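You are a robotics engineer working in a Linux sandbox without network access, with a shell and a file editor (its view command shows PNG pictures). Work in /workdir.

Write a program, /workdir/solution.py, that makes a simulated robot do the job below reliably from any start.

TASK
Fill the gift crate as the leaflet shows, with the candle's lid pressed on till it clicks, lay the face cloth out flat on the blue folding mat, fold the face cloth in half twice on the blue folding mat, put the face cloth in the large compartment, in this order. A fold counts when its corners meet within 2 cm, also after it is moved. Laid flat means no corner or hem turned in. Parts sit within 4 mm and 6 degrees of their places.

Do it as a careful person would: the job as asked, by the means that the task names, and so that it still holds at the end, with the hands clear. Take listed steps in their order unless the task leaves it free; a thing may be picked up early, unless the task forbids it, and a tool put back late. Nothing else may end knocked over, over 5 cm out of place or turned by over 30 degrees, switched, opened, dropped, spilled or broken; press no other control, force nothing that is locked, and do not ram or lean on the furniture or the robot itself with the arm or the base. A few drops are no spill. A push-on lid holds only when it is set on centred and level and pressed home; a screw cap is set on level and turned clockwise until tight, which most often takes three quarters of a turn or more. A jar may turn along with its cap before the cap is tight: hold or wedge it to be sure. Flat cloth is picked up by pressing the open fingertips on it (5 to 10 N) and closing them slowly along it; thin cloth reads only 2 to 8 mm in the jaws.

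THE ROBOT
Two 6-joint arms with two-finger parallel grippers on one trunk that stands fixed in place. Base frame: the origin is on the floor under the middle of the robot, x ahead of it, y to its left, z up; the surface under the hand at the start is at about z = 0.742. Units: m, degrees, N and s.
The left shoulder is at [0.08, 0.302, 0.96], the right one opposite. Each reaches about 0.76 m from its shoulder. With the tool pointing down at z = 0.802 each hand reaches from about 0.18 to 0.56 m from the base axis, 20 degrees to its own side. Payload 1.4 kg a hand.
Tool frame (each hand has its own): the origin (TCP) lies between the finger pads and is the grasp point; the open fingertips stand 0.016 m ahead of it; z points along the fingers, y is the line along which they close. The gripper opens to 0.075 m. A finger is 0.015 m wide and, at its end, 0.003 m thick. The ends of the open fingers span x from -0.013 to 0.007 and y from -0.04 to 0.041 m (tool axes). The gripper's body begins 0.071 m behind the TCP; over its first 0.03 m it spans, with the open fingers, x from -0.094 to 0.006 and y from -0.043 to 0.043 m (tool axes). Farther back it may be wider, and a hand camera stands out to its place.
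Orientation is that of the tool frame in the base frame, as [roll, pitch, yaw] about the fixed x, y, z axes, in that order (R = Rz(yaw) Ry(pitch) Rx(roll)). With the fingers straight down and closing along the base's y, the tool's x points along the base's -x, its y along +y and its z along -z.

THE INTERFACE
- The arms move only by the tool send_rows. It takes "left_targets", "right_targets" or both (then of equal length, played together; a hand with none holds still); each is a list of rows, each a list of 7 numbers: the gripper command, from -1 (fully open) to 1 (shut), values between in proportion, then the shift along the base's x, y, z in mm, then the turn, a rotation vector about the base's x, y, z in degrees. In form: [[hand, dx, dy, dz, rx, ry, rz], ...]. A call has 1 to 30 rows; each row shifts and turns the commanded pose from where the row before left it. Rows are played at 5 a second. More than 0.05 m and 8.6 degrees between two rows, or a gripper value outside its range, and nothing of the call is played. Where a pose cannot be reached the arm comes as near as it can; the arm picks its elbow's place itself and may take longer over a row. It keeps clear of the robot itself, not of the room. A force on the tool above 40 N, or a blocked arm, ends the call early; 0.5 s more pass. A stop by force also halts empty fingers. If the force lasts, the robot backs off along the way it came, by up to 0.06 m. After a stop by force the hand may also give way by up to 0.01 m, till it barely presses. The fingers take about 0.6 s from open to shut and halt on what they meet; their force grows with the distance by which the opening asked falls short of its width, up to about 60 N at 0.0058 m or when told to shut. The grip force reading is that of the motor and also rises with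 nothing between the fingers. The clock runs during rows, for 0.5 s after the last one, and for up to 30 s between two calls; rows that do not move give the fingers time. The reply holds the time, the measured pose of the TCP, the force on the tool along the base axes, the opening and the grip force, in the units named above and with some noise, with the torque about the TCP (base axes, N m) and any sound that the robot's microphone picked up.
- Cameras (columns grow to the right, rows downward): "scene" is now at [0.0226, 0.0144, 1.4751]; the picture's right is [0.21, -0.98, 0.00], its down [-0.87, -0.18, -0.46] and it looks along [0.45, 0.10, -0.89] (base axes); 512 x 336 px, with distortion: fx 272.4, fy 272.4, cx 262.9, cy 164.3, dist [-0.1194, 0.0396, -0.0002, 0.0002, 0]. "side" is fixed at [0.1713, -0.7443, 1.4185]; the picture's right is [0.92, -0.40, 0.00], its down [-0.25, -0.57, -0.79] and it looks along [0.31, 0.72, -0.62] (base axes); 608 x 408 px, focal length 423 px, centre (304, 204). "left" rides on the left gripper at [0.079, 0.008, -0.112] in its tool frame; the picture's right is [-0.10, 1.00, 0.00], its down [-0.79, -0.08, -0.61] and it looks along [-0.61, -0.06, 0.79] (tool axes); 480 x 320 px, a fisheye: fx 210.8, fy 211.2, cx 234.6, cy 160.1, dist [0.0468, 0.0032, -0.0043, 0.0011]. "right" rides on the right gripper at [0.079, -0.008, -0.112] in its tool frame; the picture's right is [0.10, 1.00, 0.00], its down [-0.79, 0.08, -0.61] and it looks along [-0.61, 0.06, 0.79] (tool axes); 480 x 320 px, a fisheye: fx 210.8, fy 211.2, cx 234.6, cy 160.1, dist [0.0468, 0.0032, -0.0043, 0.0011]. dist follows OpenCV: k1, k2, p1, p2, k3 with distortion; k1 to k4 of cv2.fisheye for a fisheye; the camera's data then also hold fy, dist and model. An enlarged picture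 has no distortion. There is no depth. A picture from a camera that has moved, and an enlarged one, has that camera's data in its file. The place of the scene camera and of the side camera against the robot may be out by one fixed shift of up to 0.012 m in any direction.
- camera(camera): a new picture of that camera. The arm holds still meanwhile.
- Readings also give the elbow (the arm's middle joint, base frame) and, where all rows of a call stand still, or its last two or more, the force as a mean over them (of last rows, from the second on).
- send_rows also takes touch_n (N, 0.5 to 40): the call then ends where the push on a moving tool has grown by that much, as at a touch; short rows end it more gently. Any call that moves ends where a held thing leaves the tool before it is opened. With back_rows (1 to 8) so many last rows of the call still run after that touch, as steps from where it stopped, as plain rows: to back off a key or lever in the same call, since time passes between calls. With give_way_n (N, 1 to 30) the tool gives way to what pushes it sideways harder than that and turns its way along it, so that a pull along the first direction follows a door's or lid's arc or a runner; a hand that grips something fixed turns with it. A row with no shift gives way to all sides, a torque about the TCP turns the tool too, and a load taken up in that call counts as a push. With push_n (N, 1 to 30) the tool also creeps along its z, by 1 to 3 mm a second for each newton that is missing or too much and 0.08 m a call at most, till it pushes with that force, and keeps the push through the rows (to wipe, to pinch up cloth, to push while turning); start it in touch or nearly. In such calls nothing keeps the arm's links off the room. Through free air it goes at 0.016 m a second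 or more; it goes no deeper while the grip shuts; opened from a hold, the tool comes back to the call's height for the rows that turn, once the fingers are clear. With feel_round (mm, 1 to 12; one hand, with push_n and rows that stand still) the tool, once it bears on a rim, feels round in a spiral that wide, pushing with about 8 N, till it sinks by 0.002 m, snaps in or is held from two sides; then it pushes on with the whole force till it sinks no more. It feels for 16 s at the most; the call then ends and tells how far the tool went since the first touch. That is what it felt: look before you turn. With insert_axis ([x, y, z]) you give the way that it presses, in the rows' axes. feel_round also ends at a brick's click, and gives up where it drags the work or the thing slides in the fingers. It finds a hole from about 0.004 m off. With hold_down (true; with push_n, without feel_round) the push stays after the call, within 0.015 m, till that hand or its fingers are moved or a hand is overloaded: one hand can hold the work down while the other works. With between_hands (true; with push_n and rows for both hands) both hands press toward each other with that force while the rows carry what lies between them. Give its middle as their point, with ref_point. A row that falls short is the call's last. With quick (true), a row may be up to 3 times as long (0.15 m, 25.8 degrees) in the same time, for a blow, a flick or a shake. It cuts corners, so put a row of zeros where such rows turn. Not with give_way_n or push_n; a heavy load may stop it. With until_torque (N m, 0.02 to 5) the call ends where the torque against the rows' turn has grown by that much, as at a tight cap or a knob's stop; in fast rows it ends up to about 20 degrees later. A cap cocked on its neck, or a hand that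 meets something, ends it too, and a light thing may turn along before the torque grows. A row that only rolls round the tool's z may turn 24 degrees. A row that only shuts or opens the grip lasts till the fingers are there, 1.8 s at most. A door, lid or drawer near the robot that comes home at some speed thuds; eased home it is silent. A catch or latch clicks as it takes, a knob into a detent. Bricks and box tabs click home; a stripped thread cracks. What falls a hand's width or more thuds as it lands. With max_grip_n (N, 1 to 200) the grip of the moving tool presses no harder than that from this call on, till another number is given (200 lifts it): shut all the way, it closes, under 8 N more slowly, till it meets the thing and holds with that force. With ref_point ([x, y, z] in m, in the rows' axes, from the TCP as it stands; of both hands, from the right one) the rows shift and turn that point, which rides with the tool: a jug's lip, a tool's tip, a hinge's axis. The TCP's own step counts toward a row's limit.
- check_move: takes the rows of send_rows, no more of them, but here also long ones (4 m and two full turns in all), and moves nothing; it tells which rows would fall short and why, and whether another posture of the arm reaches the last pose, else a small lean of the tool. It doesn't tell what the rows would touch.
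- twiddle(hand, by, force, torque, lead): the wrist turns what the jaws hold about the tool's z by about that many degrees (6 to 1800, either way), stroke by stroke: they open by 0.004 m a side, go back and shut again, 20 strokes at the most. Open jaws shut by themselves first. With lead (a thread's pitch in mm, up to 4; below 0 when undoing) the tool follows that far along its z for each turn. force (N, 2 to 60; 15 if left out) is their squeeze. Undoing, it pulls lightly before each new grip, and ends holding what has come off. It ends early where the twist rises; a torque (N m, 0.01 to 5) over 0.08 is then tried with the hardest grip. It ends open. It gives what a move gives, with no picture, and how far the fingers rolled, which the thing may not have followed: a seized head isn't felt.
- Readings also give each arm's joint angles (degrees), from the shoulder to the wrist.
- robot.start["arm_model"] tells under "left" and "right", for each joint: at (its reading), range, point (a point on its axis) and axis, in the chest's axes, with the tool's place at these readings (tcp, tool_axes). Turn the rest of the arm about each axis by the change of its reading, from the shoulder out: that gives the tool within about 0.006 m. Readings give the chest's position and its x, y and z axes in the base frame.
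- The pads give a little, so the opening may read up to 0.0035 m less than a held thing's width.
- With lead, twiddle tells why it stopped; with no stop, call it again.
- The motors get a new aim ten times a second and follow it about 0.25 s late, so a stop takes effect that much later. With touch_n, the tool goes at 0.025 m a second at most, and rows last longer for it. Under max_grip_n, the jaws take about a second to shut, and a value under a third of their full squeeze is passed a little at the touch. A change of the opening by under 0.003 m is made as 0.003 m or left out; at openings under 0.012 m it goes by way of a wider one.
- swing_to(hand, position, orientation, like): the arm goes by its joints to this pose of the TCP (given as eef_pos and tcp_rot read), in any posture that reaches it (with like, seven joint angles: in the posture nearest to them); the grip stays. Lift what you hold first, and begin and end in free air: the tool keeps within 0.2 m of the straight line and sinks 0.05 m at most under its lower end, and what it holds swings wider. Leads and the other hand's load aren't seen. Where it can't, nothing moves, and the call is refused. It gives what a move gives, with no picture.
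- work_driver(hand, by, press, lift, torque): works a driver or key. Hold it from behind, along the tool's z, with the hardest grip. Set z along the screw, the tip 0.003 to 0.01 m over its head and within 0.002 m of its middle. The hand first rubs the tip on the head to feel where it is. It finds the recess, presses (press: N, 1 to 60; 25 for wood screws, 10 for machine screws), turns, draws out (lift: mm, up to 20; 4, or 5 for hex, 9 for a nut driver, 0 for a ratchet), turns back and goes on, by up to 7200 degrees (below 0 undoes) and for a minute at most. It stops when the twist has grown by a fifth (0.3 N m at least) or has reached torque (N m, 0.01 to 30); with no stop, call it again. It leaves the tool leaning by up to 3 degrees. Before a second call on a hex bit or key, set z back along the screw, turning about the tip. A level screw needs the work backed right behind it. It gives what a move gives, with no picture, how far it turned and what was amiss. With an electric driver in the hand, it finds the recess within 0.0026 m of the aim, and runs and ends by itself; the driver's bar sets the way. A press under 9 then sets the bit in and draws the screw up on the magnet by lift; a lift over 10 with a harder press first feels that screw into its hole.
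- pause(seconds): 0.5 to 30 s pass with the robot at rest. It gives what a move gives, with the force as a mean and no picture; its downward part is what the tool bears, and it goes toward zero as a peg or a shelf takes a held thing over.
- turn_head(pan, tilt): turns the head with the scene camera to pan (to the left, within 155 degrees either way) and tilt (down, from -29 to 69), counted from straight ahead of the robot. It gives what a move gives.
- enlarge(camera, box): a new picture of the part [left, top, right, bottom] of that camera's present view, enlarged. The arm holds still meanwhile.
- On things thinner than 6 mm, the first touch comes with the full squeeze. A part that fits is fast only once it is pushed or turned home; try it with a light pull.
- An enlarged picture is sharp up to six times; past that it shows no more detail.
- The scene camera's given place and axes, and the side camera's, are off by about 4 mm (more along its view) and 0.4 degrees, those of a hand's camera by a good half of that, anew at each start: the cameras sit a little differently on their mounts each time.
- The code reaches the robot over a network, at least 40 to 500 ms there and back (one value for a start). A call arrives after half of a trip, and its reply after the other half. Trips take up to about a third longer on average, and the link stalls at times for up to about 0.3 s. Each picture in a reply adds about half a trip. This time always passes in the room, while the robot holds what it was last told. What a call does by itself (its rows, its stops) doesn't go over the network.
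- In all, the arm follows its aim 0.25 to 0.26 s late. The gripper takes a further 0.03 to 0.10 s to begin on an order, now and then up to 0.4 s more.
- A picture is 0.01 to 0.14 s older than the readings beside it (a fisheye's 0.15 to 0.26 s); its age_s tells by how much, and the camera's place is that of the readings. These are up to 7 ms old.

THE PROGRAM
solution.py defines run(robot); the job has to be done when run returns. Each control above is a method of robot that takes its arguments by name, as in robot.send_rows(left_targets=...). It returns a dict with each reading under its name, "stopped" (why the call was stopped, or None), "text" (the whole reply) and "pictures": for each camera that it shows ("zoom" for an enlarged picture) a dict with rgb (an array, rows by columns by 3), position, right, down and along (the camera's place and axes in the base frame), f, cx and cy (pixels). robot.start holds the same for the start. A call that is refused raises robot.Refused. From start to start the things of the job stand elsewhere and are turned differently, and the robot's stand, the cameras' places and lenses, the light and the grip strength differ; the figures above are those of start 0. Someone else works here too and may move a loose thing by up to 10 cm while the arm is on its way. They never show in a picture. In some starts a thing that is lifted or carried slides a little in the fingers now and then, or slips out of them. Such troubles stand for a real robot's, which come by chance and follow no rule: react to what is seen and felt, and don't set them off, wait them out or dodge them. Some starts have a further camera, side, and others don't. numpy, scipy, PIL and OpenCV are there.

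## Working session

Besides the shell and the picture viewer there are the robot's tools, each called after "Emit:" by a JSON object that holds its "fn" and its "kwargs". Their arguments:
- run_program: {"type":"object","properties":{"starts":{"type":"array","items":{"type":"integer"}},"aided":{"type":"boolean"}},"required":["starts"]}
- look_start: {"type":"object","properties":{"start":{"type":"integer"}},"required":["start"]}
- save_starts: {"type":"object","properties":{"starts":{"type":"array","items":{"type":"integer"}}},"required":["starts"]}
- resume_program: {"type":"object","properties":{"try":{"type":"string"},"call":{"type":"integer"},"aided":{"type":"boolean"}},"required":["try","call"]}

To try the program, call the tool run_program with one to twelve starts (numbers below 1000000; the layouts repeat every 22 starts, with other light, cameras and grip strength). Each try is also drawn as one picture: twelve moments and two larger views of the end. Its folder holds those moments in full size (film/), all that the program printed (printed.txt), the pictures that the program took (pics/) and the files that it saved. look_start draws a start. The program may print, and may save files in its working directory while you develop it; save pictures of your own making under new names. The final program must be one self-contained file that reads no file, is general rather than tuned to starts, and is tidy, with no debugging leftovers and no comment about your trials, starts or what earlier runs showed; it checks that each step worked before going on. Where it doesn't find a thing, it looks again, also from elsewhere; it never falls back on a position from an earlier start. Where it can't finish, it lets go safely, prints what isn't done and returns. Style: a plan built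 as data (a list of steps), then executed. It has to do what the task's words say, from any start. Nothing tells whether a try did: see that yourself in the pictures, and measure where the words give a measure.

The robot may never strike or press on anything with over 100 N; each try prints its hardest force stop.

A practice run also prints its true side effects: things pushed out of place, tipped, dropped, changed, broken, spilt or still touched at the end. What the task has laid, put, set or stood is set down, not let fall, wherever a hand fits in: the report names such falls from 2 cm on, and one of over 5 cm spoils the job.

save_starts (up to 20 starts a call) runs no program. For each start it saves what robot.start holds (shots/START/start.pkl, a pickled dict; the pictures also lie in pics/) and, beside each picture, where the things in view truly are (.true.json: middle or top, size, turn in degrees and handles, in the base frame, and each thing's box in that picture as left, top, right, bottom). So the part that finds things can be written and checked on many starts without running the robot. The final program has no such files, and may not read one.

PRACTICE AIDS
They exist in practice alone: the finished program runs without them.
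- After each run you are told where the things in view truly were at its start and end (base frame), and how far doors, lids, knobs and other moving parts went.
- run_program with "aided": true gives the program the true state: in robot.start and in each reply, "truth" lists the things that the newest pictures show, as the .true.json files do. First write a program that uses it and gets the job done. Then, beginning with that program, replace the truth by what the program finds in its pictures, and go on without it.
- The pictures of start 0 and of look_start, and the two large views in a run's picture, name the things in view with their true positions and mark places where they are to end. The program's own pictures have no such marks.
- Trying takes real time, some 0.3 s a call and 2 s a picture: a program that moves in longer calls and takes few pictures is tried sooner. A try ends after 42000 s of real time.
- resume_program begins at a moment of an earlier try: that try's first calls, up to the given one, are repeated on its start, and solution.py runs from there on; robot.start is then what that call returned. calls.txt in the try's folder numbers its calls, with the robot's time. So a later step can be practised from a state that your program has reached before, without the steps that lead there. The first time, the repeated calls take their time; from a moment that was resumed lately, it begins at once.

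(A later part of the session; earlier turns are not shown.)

```bash
cd /workdir && cat src/g_crate.py
```

```text
# ---------------------------------------------------------------- filling the crate

@dataclass
class Fit:
    """Where a part belongs in its host's frame, how deep its seat is, how the hand may be tilted, the way in,
    and the force in newtons that presses it home.

    Each point of the way says how far the part's low edge is ahead of the side of the mouth and how deep in it,
    in millimetres, and the part's slant and yaw in degrees. The low edge dips in short of that side and is pushed
    against it, which the soft wrist allows; then the part is brought level.
    """
    host: str
    place: Pose
    depth: float
    tilts: tuple
    way: tuple
    force: float = 8


FITS = {
    "divider": Fit("crate", level((0.066, 0, CRATE_FLOOR), 90), 0.040, (-20, 30),
                   ((-2, 6, 5, 0), (6, 7, 5, 0), (6, 9, 1.5, 0), (6, 10, -1, 0),
                    (6, 11, -1.5, 1.2), (6, 12, -2, -1.2), (3, 15, -1, 0))),
    "insert": Fit("crate", level((0.1022, 0, CRATE_FLOOR), -90), 0.040, (0, 45),
                  ((-4, 6, 5, 0), (4, 7, 5, 0), (4, 9, 1.5, 0), (3, 13, -1, 0))),
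    "lid": Fit("candle", Pose((0, 0, 0.0365)), 0.0075, (15, 35), ((-3, 3.5, -12, 0), (1, 4.5, -12, 0), (2, 4.5, -4, 0), (1, 5.5, 0, 0)), 28),
    **{name: Fit("insert", Pose((x / 1000, 0, 0.012)), 0.014, (30, 40),
                 ((-0.15 * radius, 3.5, 18, 0), (2, 5.5, 18, 0), (3, 5.5, 18, 0), (3, 8, 0, 0)), 28 if name == "candle" else 8)
       for name, (x, radius) in HOLES.items()}}

GRIP_FORCE = 40
CRATE_LEEWAY = 0.043


class Packer:
    """Puts the parts in their places. The right hand seats them; what it can't take as it lies goes by way of the mat."""

    def __init__(self, bench):
        self.bench, self.rig, self.parts = bench, bench.rig, bench.parts
        self.presses = self.slides = self.failures = 0
        self.crate_spot = self.carry = None

    def pack(self, name):
        part, trouble = self.parts[name], None
        self.rig.snapped, self.presses, self.slides, self.failures = False, 0, 0, 0
        for _ in range(20):
            try:
                if trouble:
                    self.free_hands()
                    self.bench.find(self.parts["crate"])
                    self.bench.find(part, self.goal(part))
                trouble = None
                if not self.is_home(part):
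                    self.advance(part)
                if self.is_home(part):
                    part.seated_in = self.parts[FITS[name].host]
                    if part.round:
                        part.pose = self.goal(part).at_height(part.pose.p[2])
                    return
            except Failed as failure:
                trouble, self.failures = failure, self.failures + 1
                print(f"{name}: {trouble}")
        raise trouble or Failed(f"the {name} does not sit in its place")

    def goal(self, part):
        fit = FITS[part.name]
        return self.parts[fit.host].pose @ fit.place

    def entering(self, part, goal, onward, ahead, dip, slant, yaw=0):
        """The part's pose at a point of its way into the goal."""
        fit = FITS[part.name]
        turn = about(UP, yaw) @ about(np.cross(UP, onward), slant)
        edge = onward * part.half[0] * np.sign(fit.way[0][2])
        return Pose(goal.p + (fit.depth - dip / 1000) * UP + ahead / 1000 * onward + edge - turn @ edge, turn @ goal.R)

    def entries(self, part, goal):
        """The part's poses right over the goal, ready to enter it with one or the other end first."""
        ways = [self.parts["crate"].pose.R[:, 0]] * 2 if part.round else [goal.R[:, 0], -goal.R[:, 0]]
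        return stack([self.entering(part, goal, onward, 0, -10, FITS[part.name].way[0][2]) for onward in ways])

    def is_home(self, part):
        if part.name == "lid":
            return self.rig.snapped
        off, top = self.goal(part).inv() @ part.pose, 2 * part.middle
        turn = 0 if part.round else abs(wrap(off.yaw, 180 if part.name == "divider" else 360))
        return norm(off(top) - top) < 0.0045 and abs(off.p[2]) < 0.0035 and max(off.lean, turn) < 4

    def stages(self, part):
        """Poses on a free spot of the mat that both hands reach well."""
        mat, things = self.bench.mat, self.bench.things(part)
        spots = mat([(x, y, 0) for x in np.arange(-0.11, 0.1, 0.02) for y in np.arange(-0.1, 0.1, 0.02)])
        room = np.min([thing.distance(spots + 0.01 * UP) for thing in things], 0)
        spot = spots[np.argmin(norm(spots[:, :2] - (0.37, 0)) - 3 * np.minimum(room, 0.11))]
        poses = [level(spot, yaw) for yaw in ([0] if part.round else range(0, 360, 60))]
        if part.round and part.pose.lean > 45:
            poses += [part.resting(spot, pose.R) for pose in resting_poses(part, True)[::4]]
        return poses

    def advance(self, part):
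        """Takes the part one stretch toward its place, or first slides what is out of reach nearer."""
        bench, fit, crate = self.bench, FITS[part.name], self.parts["crate"]
        off = self.goal(part).inv() @ part.pose
        # the candle sits so tight that pulling it out again would take the insert along
        if part.round and norm(off.p[:2]) < 0.005 and off.p[2] < 0.7 * fit.depth and (self.presses < 2 or part.name == "candle"):
            self.press(part)
            return
        planner = Planner(part, bench.arms, bench.things(part), self.failures)
        if part.name == "divider":
            unhindered = Planner(part, bench.arms, [])
            self.crate_spot = self.crate_spot or crate.pose

            def cost_with_crate_at(pose):
                goal = pose @ fit.place
                if norm(pose.p - self.crate_spot.p) > CRATE_LEEWAY and pose is not crate.pose:
                    return np.inf
                return pose.angle_to(crate.pose) / 3 + unhindered.rate("right", goal, self.entries(part, goal))[0].min()

            if self.slide(crate, cost_with_crate_at):
                return
        if self.slide(part, planner.cost_to_take):
            return
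        goal = self.goal(part)
        carry = self.carry = planner.carry(goal, self.entries(part, goal), fit.tilts, self.stages(part))
        if carry is None:
            raise Failed(f"there is no way to take the {part.name} as it lies")
        self.pick(part, carry)
        self.presses = self.failures = 0
        if carry.final:
            self.seat(carry.arm, self.parts[fit.host].pose.inv() @ carry.place)
        else:
            self.set_down(carry.arm, carry.place)

    def approach(self, arm, part, grip, width):
        """Brings the hand over the grip and finds the part anew with the hand's own camera."""
        tool = part.pose @ grip
        centres, radii, _ = HAND_BALLS[arm.hand]
        rise = part.pose(part.hull)[:, 2].max() + 0.015 - (tool(centres)[:, 2] - radii).min()
        self.bench.hover(arm, tool.raised(max(rise, 0.03)), width)
        view = self.rig.look(arm.hand, part.pose(part.hull) if part.round else None, 0.02)
        leeway = doubt(4, 4 if part.round else 2, 0.3, 2 * part.shows_yaw(part.pose))
        if not self.bench.accept(part, track(view, part, part.pose, leeway, self.bench.things())):
            raise Failed(f"the {part.name} is no longer where it was")
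        tool = part.pose @ grip
        self.rig.guide(arm, [tool.raised(max(rise - 0.01, 0.02)), tool], ease=3)
        if norm(arm.pose.p - tool.p) > 0.007:
            raise Failed(f"the hand did not get to the {part.name}")

    def slide(self, part, cost_at):
        """Draws the part over the table with shut fingertips, if that brings it into easier reach."""
        mat = Part("mat", "mat", [box(*1000 * MAT_HALF, (-5, 0))], pose=self.bench.mat)
        plan = plan_slide(part, self.bench.arms, self.bench.things(part) + [mat], cost_at, 3 + 3 * self.slides)
        if plan is None:
            return False
        self.slides += 1
        arm, tool, shift, end = plan
        self.approach(arm, part, part.pose.inv() @ tool, 0.0)
        tool, way, steps = arm.aim, unit(shift), np.arange(0.003, 0.03, 0.001)
        gaps = hand_clearance(arm, stack([tool.shifted((step - 0.003) * way) for step in steps]), 0, [part])[0]
        bearing_down = tool.raised(-HOOKS[part.name][2])
        drawn = bearing_down.shifted(shift + steps[np.argmax(gaps <= 0)] * way)
        self.rig.guide(arm, [bearing_down, drawn], 0.03 if part.round else 0.07, rows=2)
        short, eased = np.clip((drawn.p - arm.pose.p) @ way, 0, 0.015), drawn.shifted(-0.006 * way)
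        self.rig.guide(arm, [drawn.shifted(short * way), eased, eased.at_height(tool.p[2] + 0.035)], 0.07, rows=2)
        start = part.pose
        self.bench.settle(part, end)
        self.bench.find(part, start)
        return True

    def pick(self, part, carry):
        arm, hold = carry.arm, carry.hold
        self.approach(arm, part, carry.grip, hold.width + hold.spare)
        self.rig.grip({arm.hand: 0.0}, max_grip_n=GRIP_FORCE)
        if not max(hold.width - 0.008, 0.0015) < arm.opening < hold.width + 0.004:
            raise Failed(f"the jaws did not close on the {part.name}")
        # the jaws centre the part and turn it square to themselves
        slack = (part.pose @ carry.grip).twist_to(arm.pose) * (1, 0, 1, 0, 1, 0)
        arm.load, arm.held = part, carry.grip.nudged(slack).inv()

    def measure_load(self, arm, view, leeway, slack=0.8):
        """Finds how the load truly lies in the jaws. It can slide along the pads and turn about their normal."""
        part, axes = arm.load, arm.pose.R
        if arm.opening < 0.0015:
            raise Failed(f"the {part.name} has slipped out of the jaws")
        guess = arm.pose @ arm.held
        swing = np.r_[np.cross(axes[:, 1], guess(part.middle) - arm.pose.p), axes[:, 1]] * np.radians(1)
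        freedoms = np.array([np.r_[axes[:, 0], 0, 0, 0] / 1000, np.r_[axes[:, 2], 0, 0, 0] / 1000, swing])
        slack = doubt(slack, slack, 0.6 * slack, 0 if part.round else slack)
        near, far = (track(view, part, guess, freedoms.T @ np.diag(np.square(sizes)) @ freedoms + slack, self.bench.things())
                     for sizes in (np.multiply(leeway, (1, 1, 1.5)), np.minimum(np.multiply(leeway, (3, 3, 9)), 9)))
        sighting = far if far.quality > near.quality + 0.12 else near
        if sighting.quality > 0.4:
            arm.held = arm.pose.inv() @ sighting.pose
        part.pose = arm.pose @ arm.held

    def sight(self, arm, place, leeway, host=None):
        """Measures the load in the jaws, and the host under it. Returns whether the host is where it was."""
        part, things, found = arm.load, self.bench.things(), True
        hull = (arm.pose @ arm.held)(part.hull)
        around = place.p + np.array([(x, y, 0.012) for x in (-0.025, 0.025) for y in (-0.045, 0.045)])
        view = self.rig.look(arm.hand, np.r_[hull, around] if part.round else None, 0.01)
        edge_on = part.name == "divider"
        self.measure_load(arm, view, 0 if edge_on else leeway)
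        if host:
            uncertainty = doubt(1.5 * leeway, 0.75 * leeway, 0.2, 0 if host.round else leeway / 2)
            sighting = track(view, host, host.pose, uncertainty, things)
            if sighting.quality < SURE:
                farther = track(view, host, host.pose, uncertainty + doubt(5, 0, 2 * host.round, 0), things)
                sighting = farther if farther.quality > max(sighting.quality, LIKELY) + 0.12 else sighting
            found = sighting.quality > LIKELY
            if found:
                crate = self.parts["crate"]
                self.bench.settle(crate, crate.pose.shifted(sighting.pose.p - host.pose.p))
                self.bench.settle(host, sighting.pose)
        if edge_on:
            view = self.rig.look("scene", np.r_[hull, place(part.hull)], 0.04)
            if host and found:
                view.pose = host.pose @ track(view, host, host.pose, doubt(2, 0, 0, 0.5), things).pose.inv() @ view.pose
            self.measure_load(arm, view, max(leeway, 1.5), slack=0.3 if host else 1.5)
        return found

    def set_down(self, arm, place):
        self.bench.hover(arm, place.raised(0.02) @ arm.held.inv())
        self.sight(arm, place, 1.5)
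        self.rig.guide(arm, [place.raised(height) @ arm.held.inv() for height in (0.012, -0.0005)], 0.05, ease=2)
        self.let_go(arm)

    def let_go(self, arm):
        """Opens the jaws as far as there is room, and rises clear of what they held."""
        part, tool = arm.load, arm.pose
        part.pose, arm.load = tool @ arm.held, None
        widths = np.minimum(arm.opening + np.array([0.016, 0.012, 0.009, 0.006]), FULL_OPENING)
        things = self.bench.things() if part.holes else self.bench.things(part)
        room = hand_clearance(arm, stack([tool] * len(widths)), widths, things)[0]
        self.rig.grip({arm.hand: widths[np.argmax(np.minimum(room, 0.001))]})
        self.rig.guide(arm, tool.raised(part.pose(part.hull)[:, 2].max() + 0.01 - tool(TIP)[2]))

    def free_hands(self):
        """After a mishap: sets down what is still held, and lifts both hands clear."""
        self.rig.call("pause", seconds=0.5)
        for arm in self.bench.arms.values():
            if arm.load and arm.opening < 0.0015:
                arm.load.pose, arm.load = None, None
            if not arm.load and arm.width == 0:
                self.rig.grip({arm.hand: min(arm.opening + 0.012, FULL_OPENING)})
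            if arm.pose.p[2] < 0.88:
                self.rig.move({arm.hand: arm.aim.raised(0.88 - arm.pose.p[2])}, 0.12)
            self.rig.take_bearings(arm)
        for arm in self.bench.arms.values():
            if arm.load:
                spot = self.stages(arm.load)[0].p
                places = stack([arm.load.resting(spot, about(UP, yaw) @ self.carry.place.R) for yaw in range(0, 360, 10)])
                costs = awkwardness(arm, places @ arm.held.inv(), arm.opening + 0.016, self.bench.things(arm.load), 0.02)
                self.set_down(arm, places[costs.argmin()])

    def seat(self, arm, place):
        """Lines the load up by eye over its place in the host's frame, and works it in from a slant."""
        part, fit, rig = arm.load, FITS[arm.load.name], self.rig
        host, rear = self.parts[fit.host], self.parts["crate"].pose.R[:, 0]
        onward = rear if part.round else (host.pose @ place).R[:, 0] * (1 if arm.held.R[0, 0] > 0 else -1)
        back, _, slant, _ = fit.way[0]

        def tool(*point):
            return self.entering(part, host.pose @ place, onward, *point) @ arm.held.inv()

        def sunk():
            self.sight(arm, host.pose @ place, 1 if part.round else 2, None if host.round else host)
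            off = (host.pose @ place).inv() @ part.pose
            high = off.p[2] + (0 if part.round else np.abs(off.R[2, :2]) @ part.half[:2])
            return (fit.depth - high) * (norm(off.p[:2]) < 0.008)

        self.bench.hover(arm, tool(back, -18, slant))
        if not self.sight(arm, host.pose @ place, 2, host):
            raise Failed(f"the {host.name} is no longer where it was")
        for attempt in range(6):
            last = stack([tool(0, 1000 * fit.depth - 4, 0)])
            if awkwardness(arm, last, arm.opening, self.bench.things(part), 0)[0] == np.inf:
                raise Failed(f"the {part.name} has shifted too far in the jaws")
            aside = 0.0004 * attempt * direction(137 * attempt)
            for _ in range(3):
                rig.guide(arm, tool(back, -5, slant).shifted(aside), 0.06, ease=3)
                rig.come_to_rest(arm)
                self.sight(arm, host.pose @ place, 0.7, host)
                if norm((part.pose.p - tool(back, -5, slant)(arm.held.p) - aside)[:2]) < 0.0015:
                    break
            rig.guide(arm, [tool(*point).shifted(aside) for point in fit.way], 0.04, rows=2, rest=1)
            if sunk() > (0.002 if host.round else 0.003):
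                bias = (0.0005 * onward + 0.0012 * rear) * (not host.round)
                rig.guide(arm, tool(0, 1000 * fit.depth + 1.5, 0).shifted(bias), 0.05, ease=2)
                if sunk() > max(fit.depth - 0.006, 0.003):
                    break
            rig.guide(arm, arm.aim.raised(tool(0, -10, 0).p[2] - arm.aim.p[2]), 0.08, ease=2)
            self.sight(arm, host.pose @ place, 2, host)
        else:
            raise Failed(f"the {part.name} did not go in")
        self.let_go(arm)
        if host.round:
            self.press(part)
        else:
            self.inspect(part)

    def press(self, part):
        """Presses on the part's top with shut fingertips, toward its high side."""
        arm = self.bench.arms["right"]
        top = part.pose(2 * part.middle) - 0.07 * at_height(part.pose.R[:, 2], 0)
        out = bearing(top - arm.chain.base)
        axes = [attitude(out, tilt, roll) for tilt in range(10, 41, 5) for roll in range(-90, 91, 30)]
        tools = stack([Pose(top - R @ TIP, R) for R in axes])
        things = self.bench.things(part, self.parts["candle"])
        tool = tools[np.argmin(awkwardness(arm, tools.raised(-0.008), 0, things, 0.03) + 20 * tools.R[:, 2, 2])]
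        self.approach(arm, part, part.pose.inv() @ tool, 0.0)
        tool = arm.aim
        self.rig.play({arm.hand: []}, 12, push_n=FITS[part.name].force + min(2 * self.presses, 2), insert_axis=[0, 0, -1])
        self.presses += 1
        self.rig.move({arm.hand: tool.raised(0.05)}, 0.1)
        self.rig.take_bearings(arm)
        self.inspect(part)

    def review(self, part):
        """Finds how the part and all that it sits in truly lie; returns whether the part shows."""
        guesses, lean = [level(at_height(part.pose.p, TABLE_Z), part.pose.yaw)], 0
        if part.name in FITS:
            self.review(self.parts[FITS[part.name].host])
            goal = self.goal(part)
            guesses, lean = ([guesses[0].at_height(goal.p[2])], 0) if part.seated_in else ([goal, part.pose], 1.5)
        if part.round and part.seated_in:
            return True
        return self.bench.accept(part, self.bench.close_look(part, guesses, doubt(2.5, lean, lean, 0 if part.round else 1)))

    def inspect(self, part):
        self.bench.travel({})
        if not self.review(part) and not (part.name == "lid" and self.rig.snapped):
            raise Failed(f"the {part.name} is not seen in its place")
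```

```bash
cd /workdir && cat src/e_plan.py && cat src/j_main.py
```

```text
# ---------------------------------------------------------------- planning

TIP = np.array([0.003, 0.0, 0.0145])
TRUNK_X, TRUNK_Z = 0.168, 0.9

# sections of a finger in the tool's axes, in millimetres: z, front x, back x, thickness
FINGER = ((14.5, 6, -3, 2.5), (9, 7, -8.5, 4), (4, 7, -13, 5), (-3, 7, -20, 6), (-11, 7, -27, 8),
          (-20, 9, -36, 11), (-30, 11, -46, 17), (-40, 14, -60, 24), (-55, 18, -88, 31))


def hand_balls(hand):
    """Balls that cover the shut hand: their centres, their radii, and how they move as the jaws open."""
    balls = [(x, side * thick / 2, z, thick / 2, side / 2) for z, front, back, thick in FINGER
             for x in np.linspace(back + thick / 2.5, front - thick / 2.5, 5) for side in (-1, 1)]
    balls += [(-44 + 40 * np.cos(angle), 38 * np.sin(angle), -81, 10, 0) for angle in np.arange(14) * np.pi / 7]
    balls += [(-44, 0, z, 34, 0) for z in (-105, -145, -185)] + [(x, 0, -126, 9, 0) for x in (10, 35, 60)]
    balls += [(84, y - 8 * SIDE[hand], -124, 15, 0) for y in (-7, 7)]
    balls = np.array(balls, float)
    centres = balls[:, :3] / 1000
    return centres, balls[:, 3] / 1000 + 0.025 * np.maximum(norm(centres) - 0.03, 0), balls[:, 4:] * EY


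HAND_BALLS = {hand: hand_balls(hand) for hand in HANDS}


def gaps_to(things, points, radii):
    """How far each ball is from the nearest of the things, up to 0.03."""
    radii = np.broadcast_to(radii, points.shape[:-1])
    gaps = np.full(radii.shape, 0.03)
    for thing in things:
        near = (np.abs(thing.pose.local(points) - thing.middle) - thing.half).max(-1) < radii + 0.03
        gaps[near] = np.minimum(gaps[near], thing.distance(points[near]) - radii[near])
    return gaps


def hand_clearance(arm, poses, widths, things):
    """For each tool pose, the least gap of the fingers to the things, and of the rest of the hand also to table and trunk."""
    centres, radii, opens = HAND_BALLS[arm.hand]
    points = poses(centres + np.reshape(widths, (-1, 1, 1)) * opens)
    gaps, ends = gaps_to(things, points, radii), centres[:, 2] > -0.025
    x, z = points[..., 0] - arm.errors[9], points[..., 2]
    room = np.minimum(z - MAT_Z, np.maximum(x - TRUNK_X, z - TRUNK_Z)) - radii
    return gaps[:, ends].min(1), np.minimum(gaps, room)[:, ~ends].min(1)


def awkwardness(arm, poses, widths, things, rise):
    """A cost for each tool pose: infinite where the arm can't hold it and rise from it, or the hand has no room."""
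    margin = np.minimum(arm.margin(poses), arm.margin(poses.raised(rise)))
    costs, fine = np.full(len(margin), np.inf), margin > 0.3
    if fine.any():
        poses = poses[fine]
        fingers, body = hand_clearance(arm, poses, np.broadcast_to(widths, fine.shape)[fine], things)
        twist = np.abs(arm.chain.inverse(poses)[0] - arm.chain.limits.mean(1))[:, 4:].sum(1)
        costs[fine] = np.where((fingers > -0.001) & (body > -0.002), 0, np.inf) + 0.25 * twist ** 2 + (
            np.exp(-margin[fine, None] / (4, 16)).sum(1) * 2 + 4 * np.exp(-fingers / 0.002) + 6 * np.exp(-body / 0.006))
    return costs


def fingertips_at(point, heading, tilt, roll=0.0):
    """The tool's pose with the fingertips at the point, set forward so that the pads bear right above it."""
    axes = attitude(heading, tilt, roll)
    return Pose(point + 0.00019 * np.clip(tilt - 21, -34, 34) * direction(heading) - axes @ TIP, axes)


@dataclass
class Hold:
    """The tool's pose and tilt in a part's frame, the width between the jaws, and how much wider they may open."""
    tool: Pose
    tilt: float
    width: float
    spare: float
    cost: float


def hold_at(point, heading, tilt, width, spare, cost):
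    """A hold from lengths in millimetres."""
    return Hold(fingertips_at(np.array(point) / 1000, heading, tilt), tilt, width / 1000, spare / 1000,
                cost + ((tilt - 15) / 40) ** 2)


# where round parts may be taken: height of the fingertips, width there, and a cost for a poor grip
GRIPS = {"shower gel": ((70.5, 18.6, 0.6), (46, 28, 0), (36, 28, 0.3)),
         "lotion": ((70.5, 18.6, 0.6), (46, 28, 0), (36, 28, 0.3)),
         "lip balm": ((58, 18, 0.6), (50, 18, 0), (36, 18, 0.3)),
         "bath salts": ((53, 34, 0.8), (47, 34, 0), (34, 34, 0.3)),
         "candle": ((38, 35.2, 3), (28, 38, 0.6), (24, 38, 0)),
         "lid": ((6.5, 39.2, 1.5), (4, 39.2, 0))}

# where shut fingertips take hold of a part to slide it over the table, how far it may be slid, and how far they bear down
HOOKS = {"crate": ([(-0.106, 0, 0.030)], 0.040, 0.0),
         "insert": ([(x / 1000, 0, 0.020) for x, radius in HOLES.values() if radius > 12], 0.12, 0.0),
         "lid": ([(x / 1000, 0, 0.013) for x in (8, 0, -8, -14)], 0.06, 0.012)}


def holds_of(part):
    """The ways to hold the part, and the turns that leave it looking the same."""
    tilts = range(-10, 71, 5)
    if part.round:
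        tilts = range(-175, 181, 5) if part.pose.lean > 45 else tilts
        holds = [hold_at((0, 0, z), 0, tilt, width, 16, cost) for z, width, cost in GRIPS[part.name] for tilt in tilts]
        return holds, range(0, 360, 10)
    if part.name == "divider":
        return [hold_at((x, 0, 34), 0, tilt, 6, 22, ((x + 35) / 15) ** 2)
                for x in range(-50, 41, 15) for tilt in range(-40, 51, 10)], (0, 180)
    webs, tilts = ((-56.4, 12, 1.5), (-8, 32, 0), (46.4, 11, 1)), np.r_[0:30:5, 30:56:2.5]
    return ([hold_at((x, 0, 16), heading, tilt, width, 14, cost)
             for x, width, cost in webs for heading in (-90, 90) for tilt in tilts[tilts <= 45]]
            + [hold_at((x, 0, 12), heading, tilt, 52, 18, (x / 70) ** 2)
               for x in range(-75, 76, 25) for heading in (0, 180) for tilt in tilts]), (0,)


@dataclass
class Carry:
    """One carry of a part: the arm, its hold, the tool's pose in the part's frame, and where the part goes."""
    arm: Arm
    hold: Hold
    grip: Pose
    place: Pose
    final: bool


class Planner:
    """Rates the ways to take and place one part among the other things. After failed tries it favours other holds."""

    def __init__(self, part, arms, things, failures=0):
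        self.part, self.arms, self.things = part, arms, things
        holds, turns = holds_of(part)
        centres, radii, _ = HAND_BALLS["right"]
        self.holds = [hold for hold in holds if (part.distance(part.pose(hold.tool(centres))) > radii)[centres[:, 2] < -0.07].all()]
        self.grips = (stack([level((0, 0, 0), turn) for turn in turns] * len(self.holds))
                      @ stack([hold.tool for hold in self.holds for _ in turns]))
        self.tilts = np.array([hold.tilt for hold in self.holds])
        self.widths, self.spares, self.costs = np.repeat(
            [(hold.width, hold.spare, hold.cost / 2) for hold in self.holds], len(turns), 0).T
        self.costs += np.clip(failures - 1, 0, 3) * (np.random.default_rng(failures).random(len(self.costs)) < 0.93)

    def rate(self, hand, pose, entries=None):
        """For each hold, the least cost and the grip that has it, with the part at the pose.

        A pose in a seat comes with the two poses from which the part enters it, with one or the other end first.
        """
        even = np.abs((pose @ self.grips).R[:, 2, 1]) < 0.12
        arm, grips, widths, costs = self.arms[hand], self.grips[even], self.widths[even], np.where(even, self.costs, np.inf)
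        if entries is None:
            costs[even] += awkwardness(arm, pose @ grips, widths + self.spares[even], self.things, 0.02)
        else:
            tools = entries[np.int_(grips.R[:, 0, 0] <= 0)] @ grips
            costs[even] += (awkwardness(arm, pose @ grips, widths + 0.004, self.things, 0)
                            + awkwardness(arm, tools, widths, self.things, 0.012) + np.clip(14 - arm.margin(tools), 0, 9) / 2)
        costs = costs.reshape(len(self.holds), -1)
        return costs.min(1), self.grips[np.arange(len(costs)) * costs.shape[1] + costs.argmin(1)]

    def cost_to_take(self, pose):
        return min(self.rate(hand, pose)[0].min() for hand in HANDS)

    def carry(self, goal, entries, tilts, stages):
        """The first carry on the cheapest way to the goal, or None.

        The part may be retaken at the stages; its last hold should be tilted within the given span.
        """
        poses = [self.part.pose] + stages
        rated = [{hand: self.rate(hand, pose) for hand in HANDS} for pose in poses]
        seat = self.rate("right", goal, entries)
        seat[0][:] += 2 * np.abs(self.tilts - np.clip(self.tilts, *tilts))
        best = [(np.inf, None)] * len(poses)
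        for i in list(range(len(poses))) * 2 + [0]:
            ends = [(hand, poses[j], rated[j][hand], best[j][0] + 2)
                    for j in range(1, len(poses)) for hand in HANDS if j != i]
            for hand, pose, (costs, grips), onward in [("right", goal, seat, 0.0)] + ends:
                totals = rated[i][hand][0] + costs + onward
                k = totals.argmin()
                if totals[k] < best[i][0]:
                    grip = rated[i][hand][1][k]
                    place = pose @ grips[k] @ grip.inv()
                    best[i] = totals[k], Carry(self.arms[hand], self.holds[k], grip, place, pose is goal)
        return best[0][1]


def trail(part, hook, shift):
    """The poses that the part slides through when its hook is drawn by the shift. Wedged in a hole, it turns little."""
    pose, inertia = part.pose, (part.half[0] ** 2 + part.half[1] ** 2) * (1.5 if part.holes else 0.25)
    for _ in range(12):
        lever = at_height(pose(hook) - pose.p, 0) * (not part.round)
        turn = np.cross(lever, shift / 12) / (inertia + lever @ lever)
        pose = Pose(pose.p + shift / 12 + lever - rotation(turn) @ lever, rotation(turn) @ pose.R)
        yield pose


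def plan_slide(part, arms, things, cost_at, gain):
    """The arm, first tool pose, shift and end of a slide that lowers cost_at by at least the gain, or None."""
    hooks, farthest, down = HOOKS.get(part.name, ([], 0, 0))
    arm = min(arms.values(), key=lambda arm: norm(part.pose.p - arm.chain.base))
    room = min(0.006, gaps_to(things, part.pose(part.hull), 0).min() - 0.001)
    best, least = None, cost_at(part.pose) - gain
    for hook in hooks if least > 2 else []:
        out = bearing(part.pose(hook) - arm.chain.base)
        tools = stack([fingertips_at(part.pose(hook), out, tilt, roll)
                       for tilt in np.arange(0, 76, 2.5) for roll in (-110, -90, -65, -45, 0, 45, 65, 90, 110)])
        first = awkwardness(arm, tools, 0, things, 0.03)
        tools, first = tools[first < np.inf], first[first < np.inf]
        for way in map(direction, range(90, 271, 18) if len(first) else []):
            for step, pose in enumerate(trail(part, hook, farthest * way), 1):
                if gaps_to(things, pose(part.hull), 0).min() < room:
                    break
                if step % 3 == 0:
                    shift = way * farthest * step / 12
                    costs = first + sum(awkwardness(arm, tools.shifted(shift * s - down / 2 * UP), 0, things, 0) for s in (0.5, 1))
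                    total = costs.min() / 6 + step / 12 + cost_at(pose)
                    if total < least:
                        best, least = (arm, tools[costs.argmin()], shift, pose), total
        if best and part.round:
            break
    return best


@dataclass
class Station:
    """A point of a stroke with cloth.

    It gives the place of the fingertips (the lower one's height), the bearing from the inner to the outer finger,
    how far the tips lean that way, by how many degrees these two may give, the width of the jaws,
    and the hand's best tilt about the line between the fingers, with its leeway.
    """
    point: np.ndarray
    facing: float
    lean: float = 0.0
    give: tuple = (30, 30)
    width: float = 0.004
    tilt: tuple = (20, 35)


def plan_stroke(arm, stations, things):
    """The cost and the tool's poses of the way that keeps closest to the stations; the cost is infinite if there is none."""
    def turns(axis, angles):
        return np.array([about(axis, angle) for angle in angles])

    def follow(heading):
        total, poses, before = 0.0, [], None
        for station in stations:
            spans = [np.linspace(-give, give, 7 if give else 1) for give in station.give] + [np.arange(-20, 60, 7.5)]
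            axes = (turns(UP, station.facing + spans[0])[:, None, None] @ turns(-EY, station.lean + spans[1])[:, None]
                    @ np.array([attitude(heading, tilt) for tilt in spans[2]])).reshape(-1, 3, 3)
            choices = np.stack(np.meshgrid(*spans, indexing="ij"), -1).reshape(-1, 3)
            tools = Pose(station.point - axes @ TIP + np.abs(axes[:, 2, 1:2]) * station.width / 2 * UP, axes)
            costs = awkwardness(arm, tools, station.width, things, -0.006)
            costs += norm((choices - (0, 0, station.tilt[0])) / (25, 25, station.tilt[1])) ** 2
            costs += 0 if before is None else norm((choices - before) / 25) ** 2
            best = costs.argmin()
            total, before = total + costs[best], choices[best]
            poses.append(tools[best])
            if total == np.inf:
                break
        return total / len(stations), poses

    return min(map(follow, (-90, 90)), key=lambda way: way[0])


def plan_way(arm, target, things):
    """Tool poses, a row apart, of the lowest way to the target that keeps the hand and its load clear."""
    def between(a, b, stride):
        q_a, q_b = arm.joints_for(a)[0], arm.joints_for(b)[0]
        middle = arm.pose_at((q_a + q_b) / 2)
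        length = max(max(norm(end.p - middle.p), end.angle_to(middle) / 175) for end in (a, b))
        return [arm.pose_at(q) for q in np.linspace(q_a, q_b, int(2 * length / stride + 1.95))]

    start, width = arm.aim, max(arm.opening, 0.06 * (arm.load is None))
    for lift in np.arange(0, 0.2, 0.015):
        a, b = (end.at_height(max(end.p[2], min(start.p[2], target.p[2]) + lift)) for end in (start, target))
        poses = stack(between(a, b, 0.015))
        gap = np.min(hand_clearance(arm, poses, width, things))
        if arm.load:
            points = poses(arm.held(arm.load.hull))
            gap = min(gap, gaps_to(things, points, 0.004).min(), points[..., 2].min() - MAT_Z)
        if gap > 0.014 and poses.p[:, 2].min() > MAT_Z + 0.025:
            break
    return [pose for ends in ((start, a), (a, b), (b, target)) for pose in between(*ends, 0.04)[1:]]


# ---------------------------------------------------------------- the job

GIFTS = ("lip balm", "lotion", "shower gel", "candle", "bath salts")
SETBACKS = 4


@dataclass
class Step:
    """A step of the job. Its action checks its own result; if that fails, the job goes on so many steps back."""
    words: str
    action: callable
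    back: int = 0


def make_plan(bench, packer, folder):
    return [
        Step("calibrate the cameras and arms on the folding mat", bench.calibrate),
        Step("find the crate and what goes in it", bench.survey),
        Step("slide the divider into its slots", partial(packer.pack, "divider")),
        Step("lay the cork insert behind the divider", partial(packer.pack, "insert")),
        Step("find the gifts again", bench.survey),
        *(Step(f"stand the {name} in its hole", partial(packer.pack, name)) for name in GIFTS),
        Step("press the lid on the candle till it clicks", partial(packer.pack, "lid")),
        Step("lay the face cloth out flat on the mat", folder.spread),
        Step("fold the face cloth in half", partial(folder.fold, 1), back=1),
        Step("fold the face cloth in half again", partial(folder.fold, 2), back=2),
        Step("put the face cloth in the large compartment", folder.stow, back=3),
    ]


def run(robot):
    bench = Bench(robot)
    packer, folder = Packer(bench), Folder(bench)
    plan, done, setbacks = make_plan(bench, packer, folder), 0, 0
    while done < len(plan) and setbacks < SETBACKS:
        step = plan[done]
        try:
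            step.action()
            done += 1
        except Failed as failure:
            print(f"Could not {step.words}: {failure}")
            done, setbacks = done - step.back, setbacks + 1
            try:
                packer.free_hands()
                bench.travel({})
            except Failed as failure:
                print(f"Could not clear the hands: {failure}")
    print("Not done: " + "; ".join(step.words for step in plan[done:]) if done < len(plan) else "All steps are done.")
```

```bash
cd /workdir && cat dev/x.py && cat dev/lg.sh && bash dev/lg.sh 030_354 205 260 | cut -c1-220 | head -120
```

```text
from clothlog import *
def whole(rec,seconds=900,troubles=9,keep=None):
    b=begin(rec,seconds,troubles); say=log_cloth(rec,b); B=S.Bench; w=rec.wrap
    for n in('spread','fold','stow'): w(S.Folder,n,pre=lambda f,*a,n=n:(rec.log(n.upper(),*a),save_state(rec,b)))
    for n in('by_two_corners','by_top_corners','by_one_corner','by_diagonal','by_tip'): w(S.Folder,n,pre=lambda f,*a,n=n:rec.log(' ',n,*[k.__name__ for k in a],'len %.0f'%(1000*f.outline.longest_way()[1])))
    w(S.Outline,'fold_error',post=lambda r,*a:rec.log('  fold_error %.1f'%(1000*r)))
    w(S.Packer,'pack',pre=lambda k,n:save_state(rec,b))
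    def once(r): S.Bench=B; return b
    if keep:
        mp=S.make_plan; S.make_plan=lambda *a:[mp(*a)[i] for i in keep]
    S.Bench=once; S.run(rec)
CLOTH=(0,1,11,12,13,14)
@trial
def run(rec):
    whole(rec,900,6)
# lg.sh 014_23 from to [exclude]; of two fits of one part in one picture only the better is shown
awk -F'[][ ]' -v a=$2 -v b=$3 '$2>=a && $2<=b' /workdir/runs/${1/_/_start}/log.txt | grep -vE "${4:-NOTHING}" | sed -E 's/ +/ /g; s/\[ /[/g; s/ \]/]/g; s/([ [-])0\./\1./g; s/^\[([0-9]+) [0-9]+s\]/\1/; s/ lag \[[^]]*\]//; s/\.([] ])/\1/g; s/track //; s/moved //; s/guide //' | cut -c1-130
205 candle q .89 [- - .2] 1.2° err [1.2 -.7 -.6] lean 17.1/18
205 candle q .87 [- - .2] 1.2° err [1.2 -.7 -.6] lean 17.1/18
205 insert q .77 [.3 -1.6 -1] .2° err [.7 -1.2 -1] yaw -.4 lean .2/0
205 rel [-1.4 3.1 40.2] lean 17.0 
206 r z .8226 off [.8 -.2 .5] [.1 - -.1] F [1  ] o .0367
207 candle q .90 [-.1 - .1] .2° err [-.3 -.4 -1.4] lean 17.9/18
207 candle q .90 [-.1 - .1] .2° err [-.3 -.4 -1.4] lean 17.9/18
207 insert q .81 [-.8 .3 -.3] .2° err [-.1 -.9 -1.3] yaw -.5 lean .4/0
207 rel [-.4 -.2 25.6] lean 17.7 
208 r z .8224 off [-2 -.3 -2.6] [.1 .4 ] F [-3 -1 -] o .0367
209 candle q .91 [-.1 - .1] .0° err [1.2 -1.4 .4] lean 18.6/19
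209 candle q .91 [-.1 - .1] .0° err [1.2 -1.4 .4] lean 18.6/19
209 insert q .75 [1.3 -.5 1] .3° err [1.3 -1.4 -.2] yaw -.7 lean .5/0
209 rel [-5.2 .2 21.2] lean 18.3 
210 r z .8236 off [-1.8 -.1 -1] [.1 .3 .2] F [-5 -1 -1] o .0367
211 candle q .89 [.1 - -.1] .1° err [.6 -1 -.8] lean 18.5/19
211 candle q .89 [.1 - -.1] .1° err [.6 -1 -.8] lean 18.5/19
211 insert q .80 [-1.1 .7 -.5] .1° err [.2 -.8 -.8] yaw -.7 lean .7/0
211 rel [-2.8 -.2 24.4] lean 18.1 
212 r z .8056 off [-1.5 -.1 1.5] [- .3 -.3] F [2 -1 2] o .0367
213 candle q .87 [-.6 - .2] .1° err [- -1.1 -1.4] lean .8/1
213 candle q .87 [-.6 - .2] .1° err [-.1 -1.1 -1.4] lean .8/1
213 insert q .54 [-1.1 -.4 -.4] .2° err [-1.9 -.2 -1.2] yaw -.8 lean .7/0
213 insert q .52 [-2.1 -6.2 ] .1° err [-2.9 -6 -.7] yaw -.8 lean .7/0
213 rel [2.7  8.1] lean .2 
214 r z .7974 off [1.6 -.1 4.6] [ -.5 -.2] F [-3  6] o .0367
215 candle q .79 [-.3  ] .2° err [-.1 -1.4 -1.4] lean .7/1
215 candle q .78 [-.4  ] .2° err [-.3 -1.4 -1.4] lean .7/1
215 insert q .54 [-1.3 .2 -.7] .1° err [-3.2  -1.9] yaw -.9 lean .7/0
215 insert q .61 [-3 -13 ] .1° err [-4.9 -13.2 -1.2] yaw -.9 lean .7/0
215 rel [5.1 -.5 3.8] lean .4 
215 LET_GO
216 grip {'right': (0.0527, .0526, .0)}
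217 r z .8199 off [2.5 -.1 1.5] [- -.4 -] F [-  -1] o .0526
219 crate q .87 [2.8 1.4 -] .0° err [.3 .8 -] yaw -.1 lean .0/0
220 insert q .75 [3.1 1.3 -] .7° err [-.2 1.2 -] yaw -.2 lean .0/0
221 candle q .92 [3.3 -.7 1.7] 1.2° err [2 -.7 -2.3] lean 1.2/1
221 candle q .94 [1.2 1.2 .2] 1.4° err [1.1 -.3 -1.2] lean 1.2/1
221 HOME candle [- - 2.8] {'centre': [.586, -.3, .784], 'yaw': -134.0, 'tilt': 1, 'foot_top_z': [.762, .806]}
221 CHECKPOINT 221
221 PACK bath salts
221 PICK bath salts left hd 10 tilt 45 -> hd -50 tilt 45 tip [4.6  47] w .034 final False
222 travel l [.693 .364 .832] m 20.9 o .0498
223 bath salts q .82 [-1.4 .7 1.1] .1° err [-.5 1.2 .7] lean .1/0
224 l z .8001 off [- -.7 -.5] [ .3 .1] F [  1] o .0498
225 grip {'left': (0.0, .033, 33.6)}
225 SET_DOWN
226 ! send_rows stopped in row 9 (left hand): the held thing left the tool; the commanded pose is now the measured one []
226 PRINT bath salts: a hand was stopped on its way: stopped in row 9 (left hand): the held thing left the tool; the commanded pos
226 FREE_HANDS
228 grip {'left': (0.012, .012, .1)}
230 FIND crate
232 crate q .87 [.2 -.2 -.8] .0° err [.5 .6 -.8] yaw -.1 lean .0/0
232 FIND bath salts
233 bath salts q .21 [-4.8 3 .1] .0° err [-43.8 -394.6 29.3] lean .0/90
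236 spot bath salts q .64 err [2.1 .1 -2.2] lean 90.0/90
237 bath salts q .77 [-.9 .2 1] .2° err [1.2 .2 -1.2] lean 90.0/90
237 bath salts q .70 [-.9 .2 .9] .3° err [1.2 .2 -1.3] lean 90.0/90
237 spot bath salts q .62 err [2 .1 -2.2] lean 90.0/90
238 bath salts q .77 [-.8 .1 1] .4° err [1.2 .2 -1.3] lean 90.0/90
238 bath salts q .71 [-.7 .2 .9] .4° err [1.2 .2 -1.3] lean 90.0/90
238 PRINT bath salts: there is no way to take the bath salts as it lies
238 FREE_HANDS
239 FIND crate
240 crate q .86 [.1 - -.2] .0° err [.6 .6 -1] yaw -.1 lean .0/0
240 FIND bath salts
241 bath salts q .77 [-.6 -.1 .7] .0° err [.6 .1 -.6] lean 90.0/90
241 PRINT bath salts: there is no way to take the bath salts as it lies
241 FREE_HANDS
242 FIND crate
243 crate q .87 [ - -.1] .0° err [.6 .5 -1.1] yaw -.1 lean .0/0
243 FIND bath salts
244 bath salts q .77 [-.4 -.1 .5] .0° err [.3  -.1] lean 90.0/90
244 PRINT bath salts: there is no way to take the bath salts as it lies
244 FREE_HANDS
245 FIND crate
246 crate q .87 [ - -] .0° err [.6 .5 -1.1] yaw -.1 lean .0/0
246 FIND bath salts
247 bath salts q .78 [-.3 -.1 .3] .0° err [- -.1 .3] lean 90.0/90
247 PRINT bath salts: there is no way to take the bath salts as it lies
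247 FREE_HANDS
248 FIND crate
249 crate q .86 [ - -] .0° err [.7 .5 -1.1] yaw -.1 lean .0/0
249 FIND bath salts
250 bath salts q .77 [-.2 -.1 .3] .0° err [-.2 -.1 .5] lean 90.0/90
250 PRINT bath salts: there is no way to take the bath salts as it lies
250 QUIT
250 END wall 1404 cpu 31
```

```bash
cd /workdir && cat src/f_bench.py
```

```text
# ---------------------------------------------------------------- the workplace

PARKED = {hand: Pose((0.26, 0.50 * SIDE[hand], 0.95), attitude(0, 10)) for hand in HANDS}
HEAD_TILT = 54
SURE, LIKELY = 0.68, 0.5

# hand poses for calibration: offset from the mat's middle (y toward the hand's side), inward heading, tilt
CALIBRATION = (((-0.02, 0.16, 0.14), 40, 10), ((0.06, 0.16, 0.12), 0, 25), ((0.11, 0.16, 0.12), 35, 35),
               ((0.0, 0.15, 0.12), 95, 15), ((-0.07, 0.15, 0.12), 40, 25))


class Bench:
    """Knows what stands where on the table, and takes the hands about among it."""

    def __init__(self, robot):
        self.rig = Rig(robot)
        self.arms = self.rig.arms
        self.parts = make_parts()
        self.fixtures = {"trunk": Part("trunk", "", [box((0, 160), 420, (700, 970))], pose=Pose()),
                         "holder": Part("holder", "", [box(45, 25, (0, 17))]),
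                         "leaflet": Part("leaflet", "white", [box(3, 210, (0, 300))]),
                         "heap": Part("heap", "cloth", [cylinder(90, (0, 35)), cylinder(60, (0, 55))])}
        self.mat = None

    def things(self, *but):
        return [thing for thing in (*self.parts.values(), *self.fixtures.values())
                if thing.pose is not None and thing not in but]

    def find_mat(self):
        """Finds the mat and fixes the head camera's seat by its grid. Returns points of bare table."""
        rig = self.rig
        rig.move(PARKED)
        table = CHART[100:350:10, 80:620:10].reshape(-1, 3) + TABLE_Z * UP
        for pan in (0, 15, -15):
            whole = rig.turn_head(pan, HEAD_TILT)
            rig.balance("scene", whole, table)
            rough = rough_mat(whole)
            if rough is None:
                continue
            view = rig.look("scene", rough([(x, y, 0) for x in (-0.18, 0.18) for y in (-0.19, 0.19)]))
            camera = locate_camera(view, rough, 0.015, 1.5)
            if camera is not None:
                seen = view.reported @ camera.inv() @ rough
                self.mat = level(view.on_plane(view.project(seen.p), MAT_Z), seen.yaw)
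                rig.head_seat = view.reported.inv() @ self.mat @ rough.inv() @ camera
                self.note_fixtures(rig.place_camera("scene", whole))
                return table[whole.lookup(shrink(whole.mask("table"), 5), whole.project(table))]
        raise Failed("the folding mat is not to be seen")

    def note_fixtures(self, view):
        foot = leaflet_foot(view, self.mat)
        self.fixtures["leaflet"].pose = foot and foot @ Pose(R=about(EY, 15))
        cloth = CHART[largest_blob(shrink(chart_of(view, view.mask("cloth"), TABLE_Z + 0.02), 5))]
        self.fixtures["heap"].pose = level(at_height(cloth.mean(0), TABLE_Z)) if len(cloth) else None

    def calibrate(self):
        """Ties the head camera and both arms to the mat's grid."""
        table = self.find_mat()
        for index, (offset, heading, tilt) in enumerate(CALIBRATION * 2):
            poses = {}
            for hand, arm in self.arms.items():
                pose = Pose(self.mat(np.multiply(offset, (1, SIDE[hand], 1 + index // 5 * 0.3))),
                            attitude(-heading * SIDE[hand], tilt))
                nearer = stack([pose.shifted(-0.01 * step * EX) for step in range(20)])
                poses[hand] = nearer[np.argmax(arm.margin(nearer) > 5)]
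            self.rig.move(poses, ease=4)
            for hand, arm in self.arms.items():
                view = self.rig.look(hand)
                if index == 0:
                    self.rig.balance(hand, view, table)
                camera = locate_camera(view, self.mat)
                if camera is not None:
                    arm.learn(camera)
            if index >= 4 and all(len(arm.sightings) >= 4 for arm in self.arms.values()):
                return
        raise Failed("the hand cameras can't make out the mat's grid")

    def travel(self, targets, widths=None, ease=0):
        """Takes the hands over everything to their targets; a hand with no target is parked."""
        paths = {}
        for hand, arm in self.arms.items():
            target = targets.get(hand, PARKED[hand])
            if hand in targets or norm(target.p - arm.aim.p) > 0.01:
                paths[hand] = plan_way(arm, target, self.things(arm.load))
        stopped = paths and self.rig.move(paths, ease=ease, widths=widths)
        if stopped:
            raise Failed(f"a hand was stopped on its way: {stopped}")

    def hover(self, arm, pose, width=None):
        """Takes the hand to the pose and lets it come to rest there."""
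        self.travel({arm.hand: pose}, {arm.hand: arm.width if width is None else width}, ease=4)
        self.rig.come_to_rest(arm)

    def settle(self, part, pose):
        """Notes the part's pose; what is seated in it goes along."""
        for other in self.parts.values():
            if other.seated_in is part:
                self.settle(other, pose @ part.pose.inv() @ other.pose)
        part.pose = pose

    def close_look(self, part, poses, leeway=None):
        """The best sighting of the part near one of the poses in an enlarged picture from the head."""
        view = self.rig.look("scene", poses[0](part.hull), 0.035)
        leeway = doubt(5, 1, 0, 4 * part.shows_yaw(poses[0])) if leeway is None else leeway
        return best_of(track(view, part, pose, leeway, self.things()) for pose in poses)

    def accept(self, part, sighting, least=LIKELY):
        """Notes where the part is if the sighting is good enough; returns whether it is."""
        good = sighting is not None and sighting.quality > least
        if good:
            self.settle(part, sighting.pose)
        return good

    def tiles(self, x=0.12):
        return [self.rig.look("scene", self.mat([(x, y + 0.2, 0), (x, y - 0.2, 0), (x + 0.24, y, 0.03), (x - 0.27, y, 0)]))
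                for y in (0.38, 0, -0.38)]

    def outlooks(self):
        """Sets of pictures of the table: from the head, from the head turned to each side, and from the hands."""
        self.travel({})
        yield self.tiles()
        yield self.tiles(0.36 - self.mat.p[0]) + [self.rig.look("scene")]
        for hand, side in SIDE.items():
            self.travel({hand: Pose((0.36, 0.05 * side, 0.95), attitude(0, 20))})
            self.rig.turn_head(35 * side, HEAD_TILT)
            views = [self.rig.look("scene", (x, 0.58 * side, TABLE_Z), 0.16) for x in (0.35, 0.65)]
            self.rig.turn_head(0, HEAD_TILT)
            yield views
        for heading in (-25, 25):
            self.travel({hand: Pose((0.5, 0.3 * side, 0.93), attitude(heading * side, 10)) for hand, side in SIDE.items()})
            views = [self.rig.look(hand) for hand in HANDS]
            self.travel({})
            yield views

    def find(self, part, *guesses):
        """Looks for the part where it was, then at the guesses and all over the table, any way up."""
        self.travel({})
        best = part.pose and self.close_look(part, [part.pose])
        if self.accept(part, best, SURE):
            return
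        best = best_of([best] + [self.close_look(part, [pose]) for pose in guesses])
        for views in self.outlooks():
            rough = filter(None, (spot(view, part, self.things(), upright=part.name == "crate") for view in views))
            best = best_of([best] + [self.close_look(part, half_turns(part, s.pose, False)) for s in rough if s.quality > 0.4])
            if self.accept(part, best, 0.6):
                return
        if not self.accept(part, best):
            raise Failed(f"the {part.name} is not to be seen")

    def survey(self):
        """Brings the poses of the crate and the loose parts up to date, as far as they show from the head."""
        self.travel({})
        views = self.tiles()
        loose = [part for part in self.parts.values() if not part.seated_in]
        # a part that stands behind another shows more surely once the other is known
        for _ in range(2):
            loose = [part for part in loose
                     if not self.accept(part, best_of(spot(view, part, self.things(), upright=True) for view in views), SURE)]
        for part in loose:
            if part.pose is None:
                self.find(part)
        divider = self.parts["divider"]
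        if not divider.seated_in:
            self.fixtures["holder"].pose = divider.pose.at_height(TABLE_Z)
```

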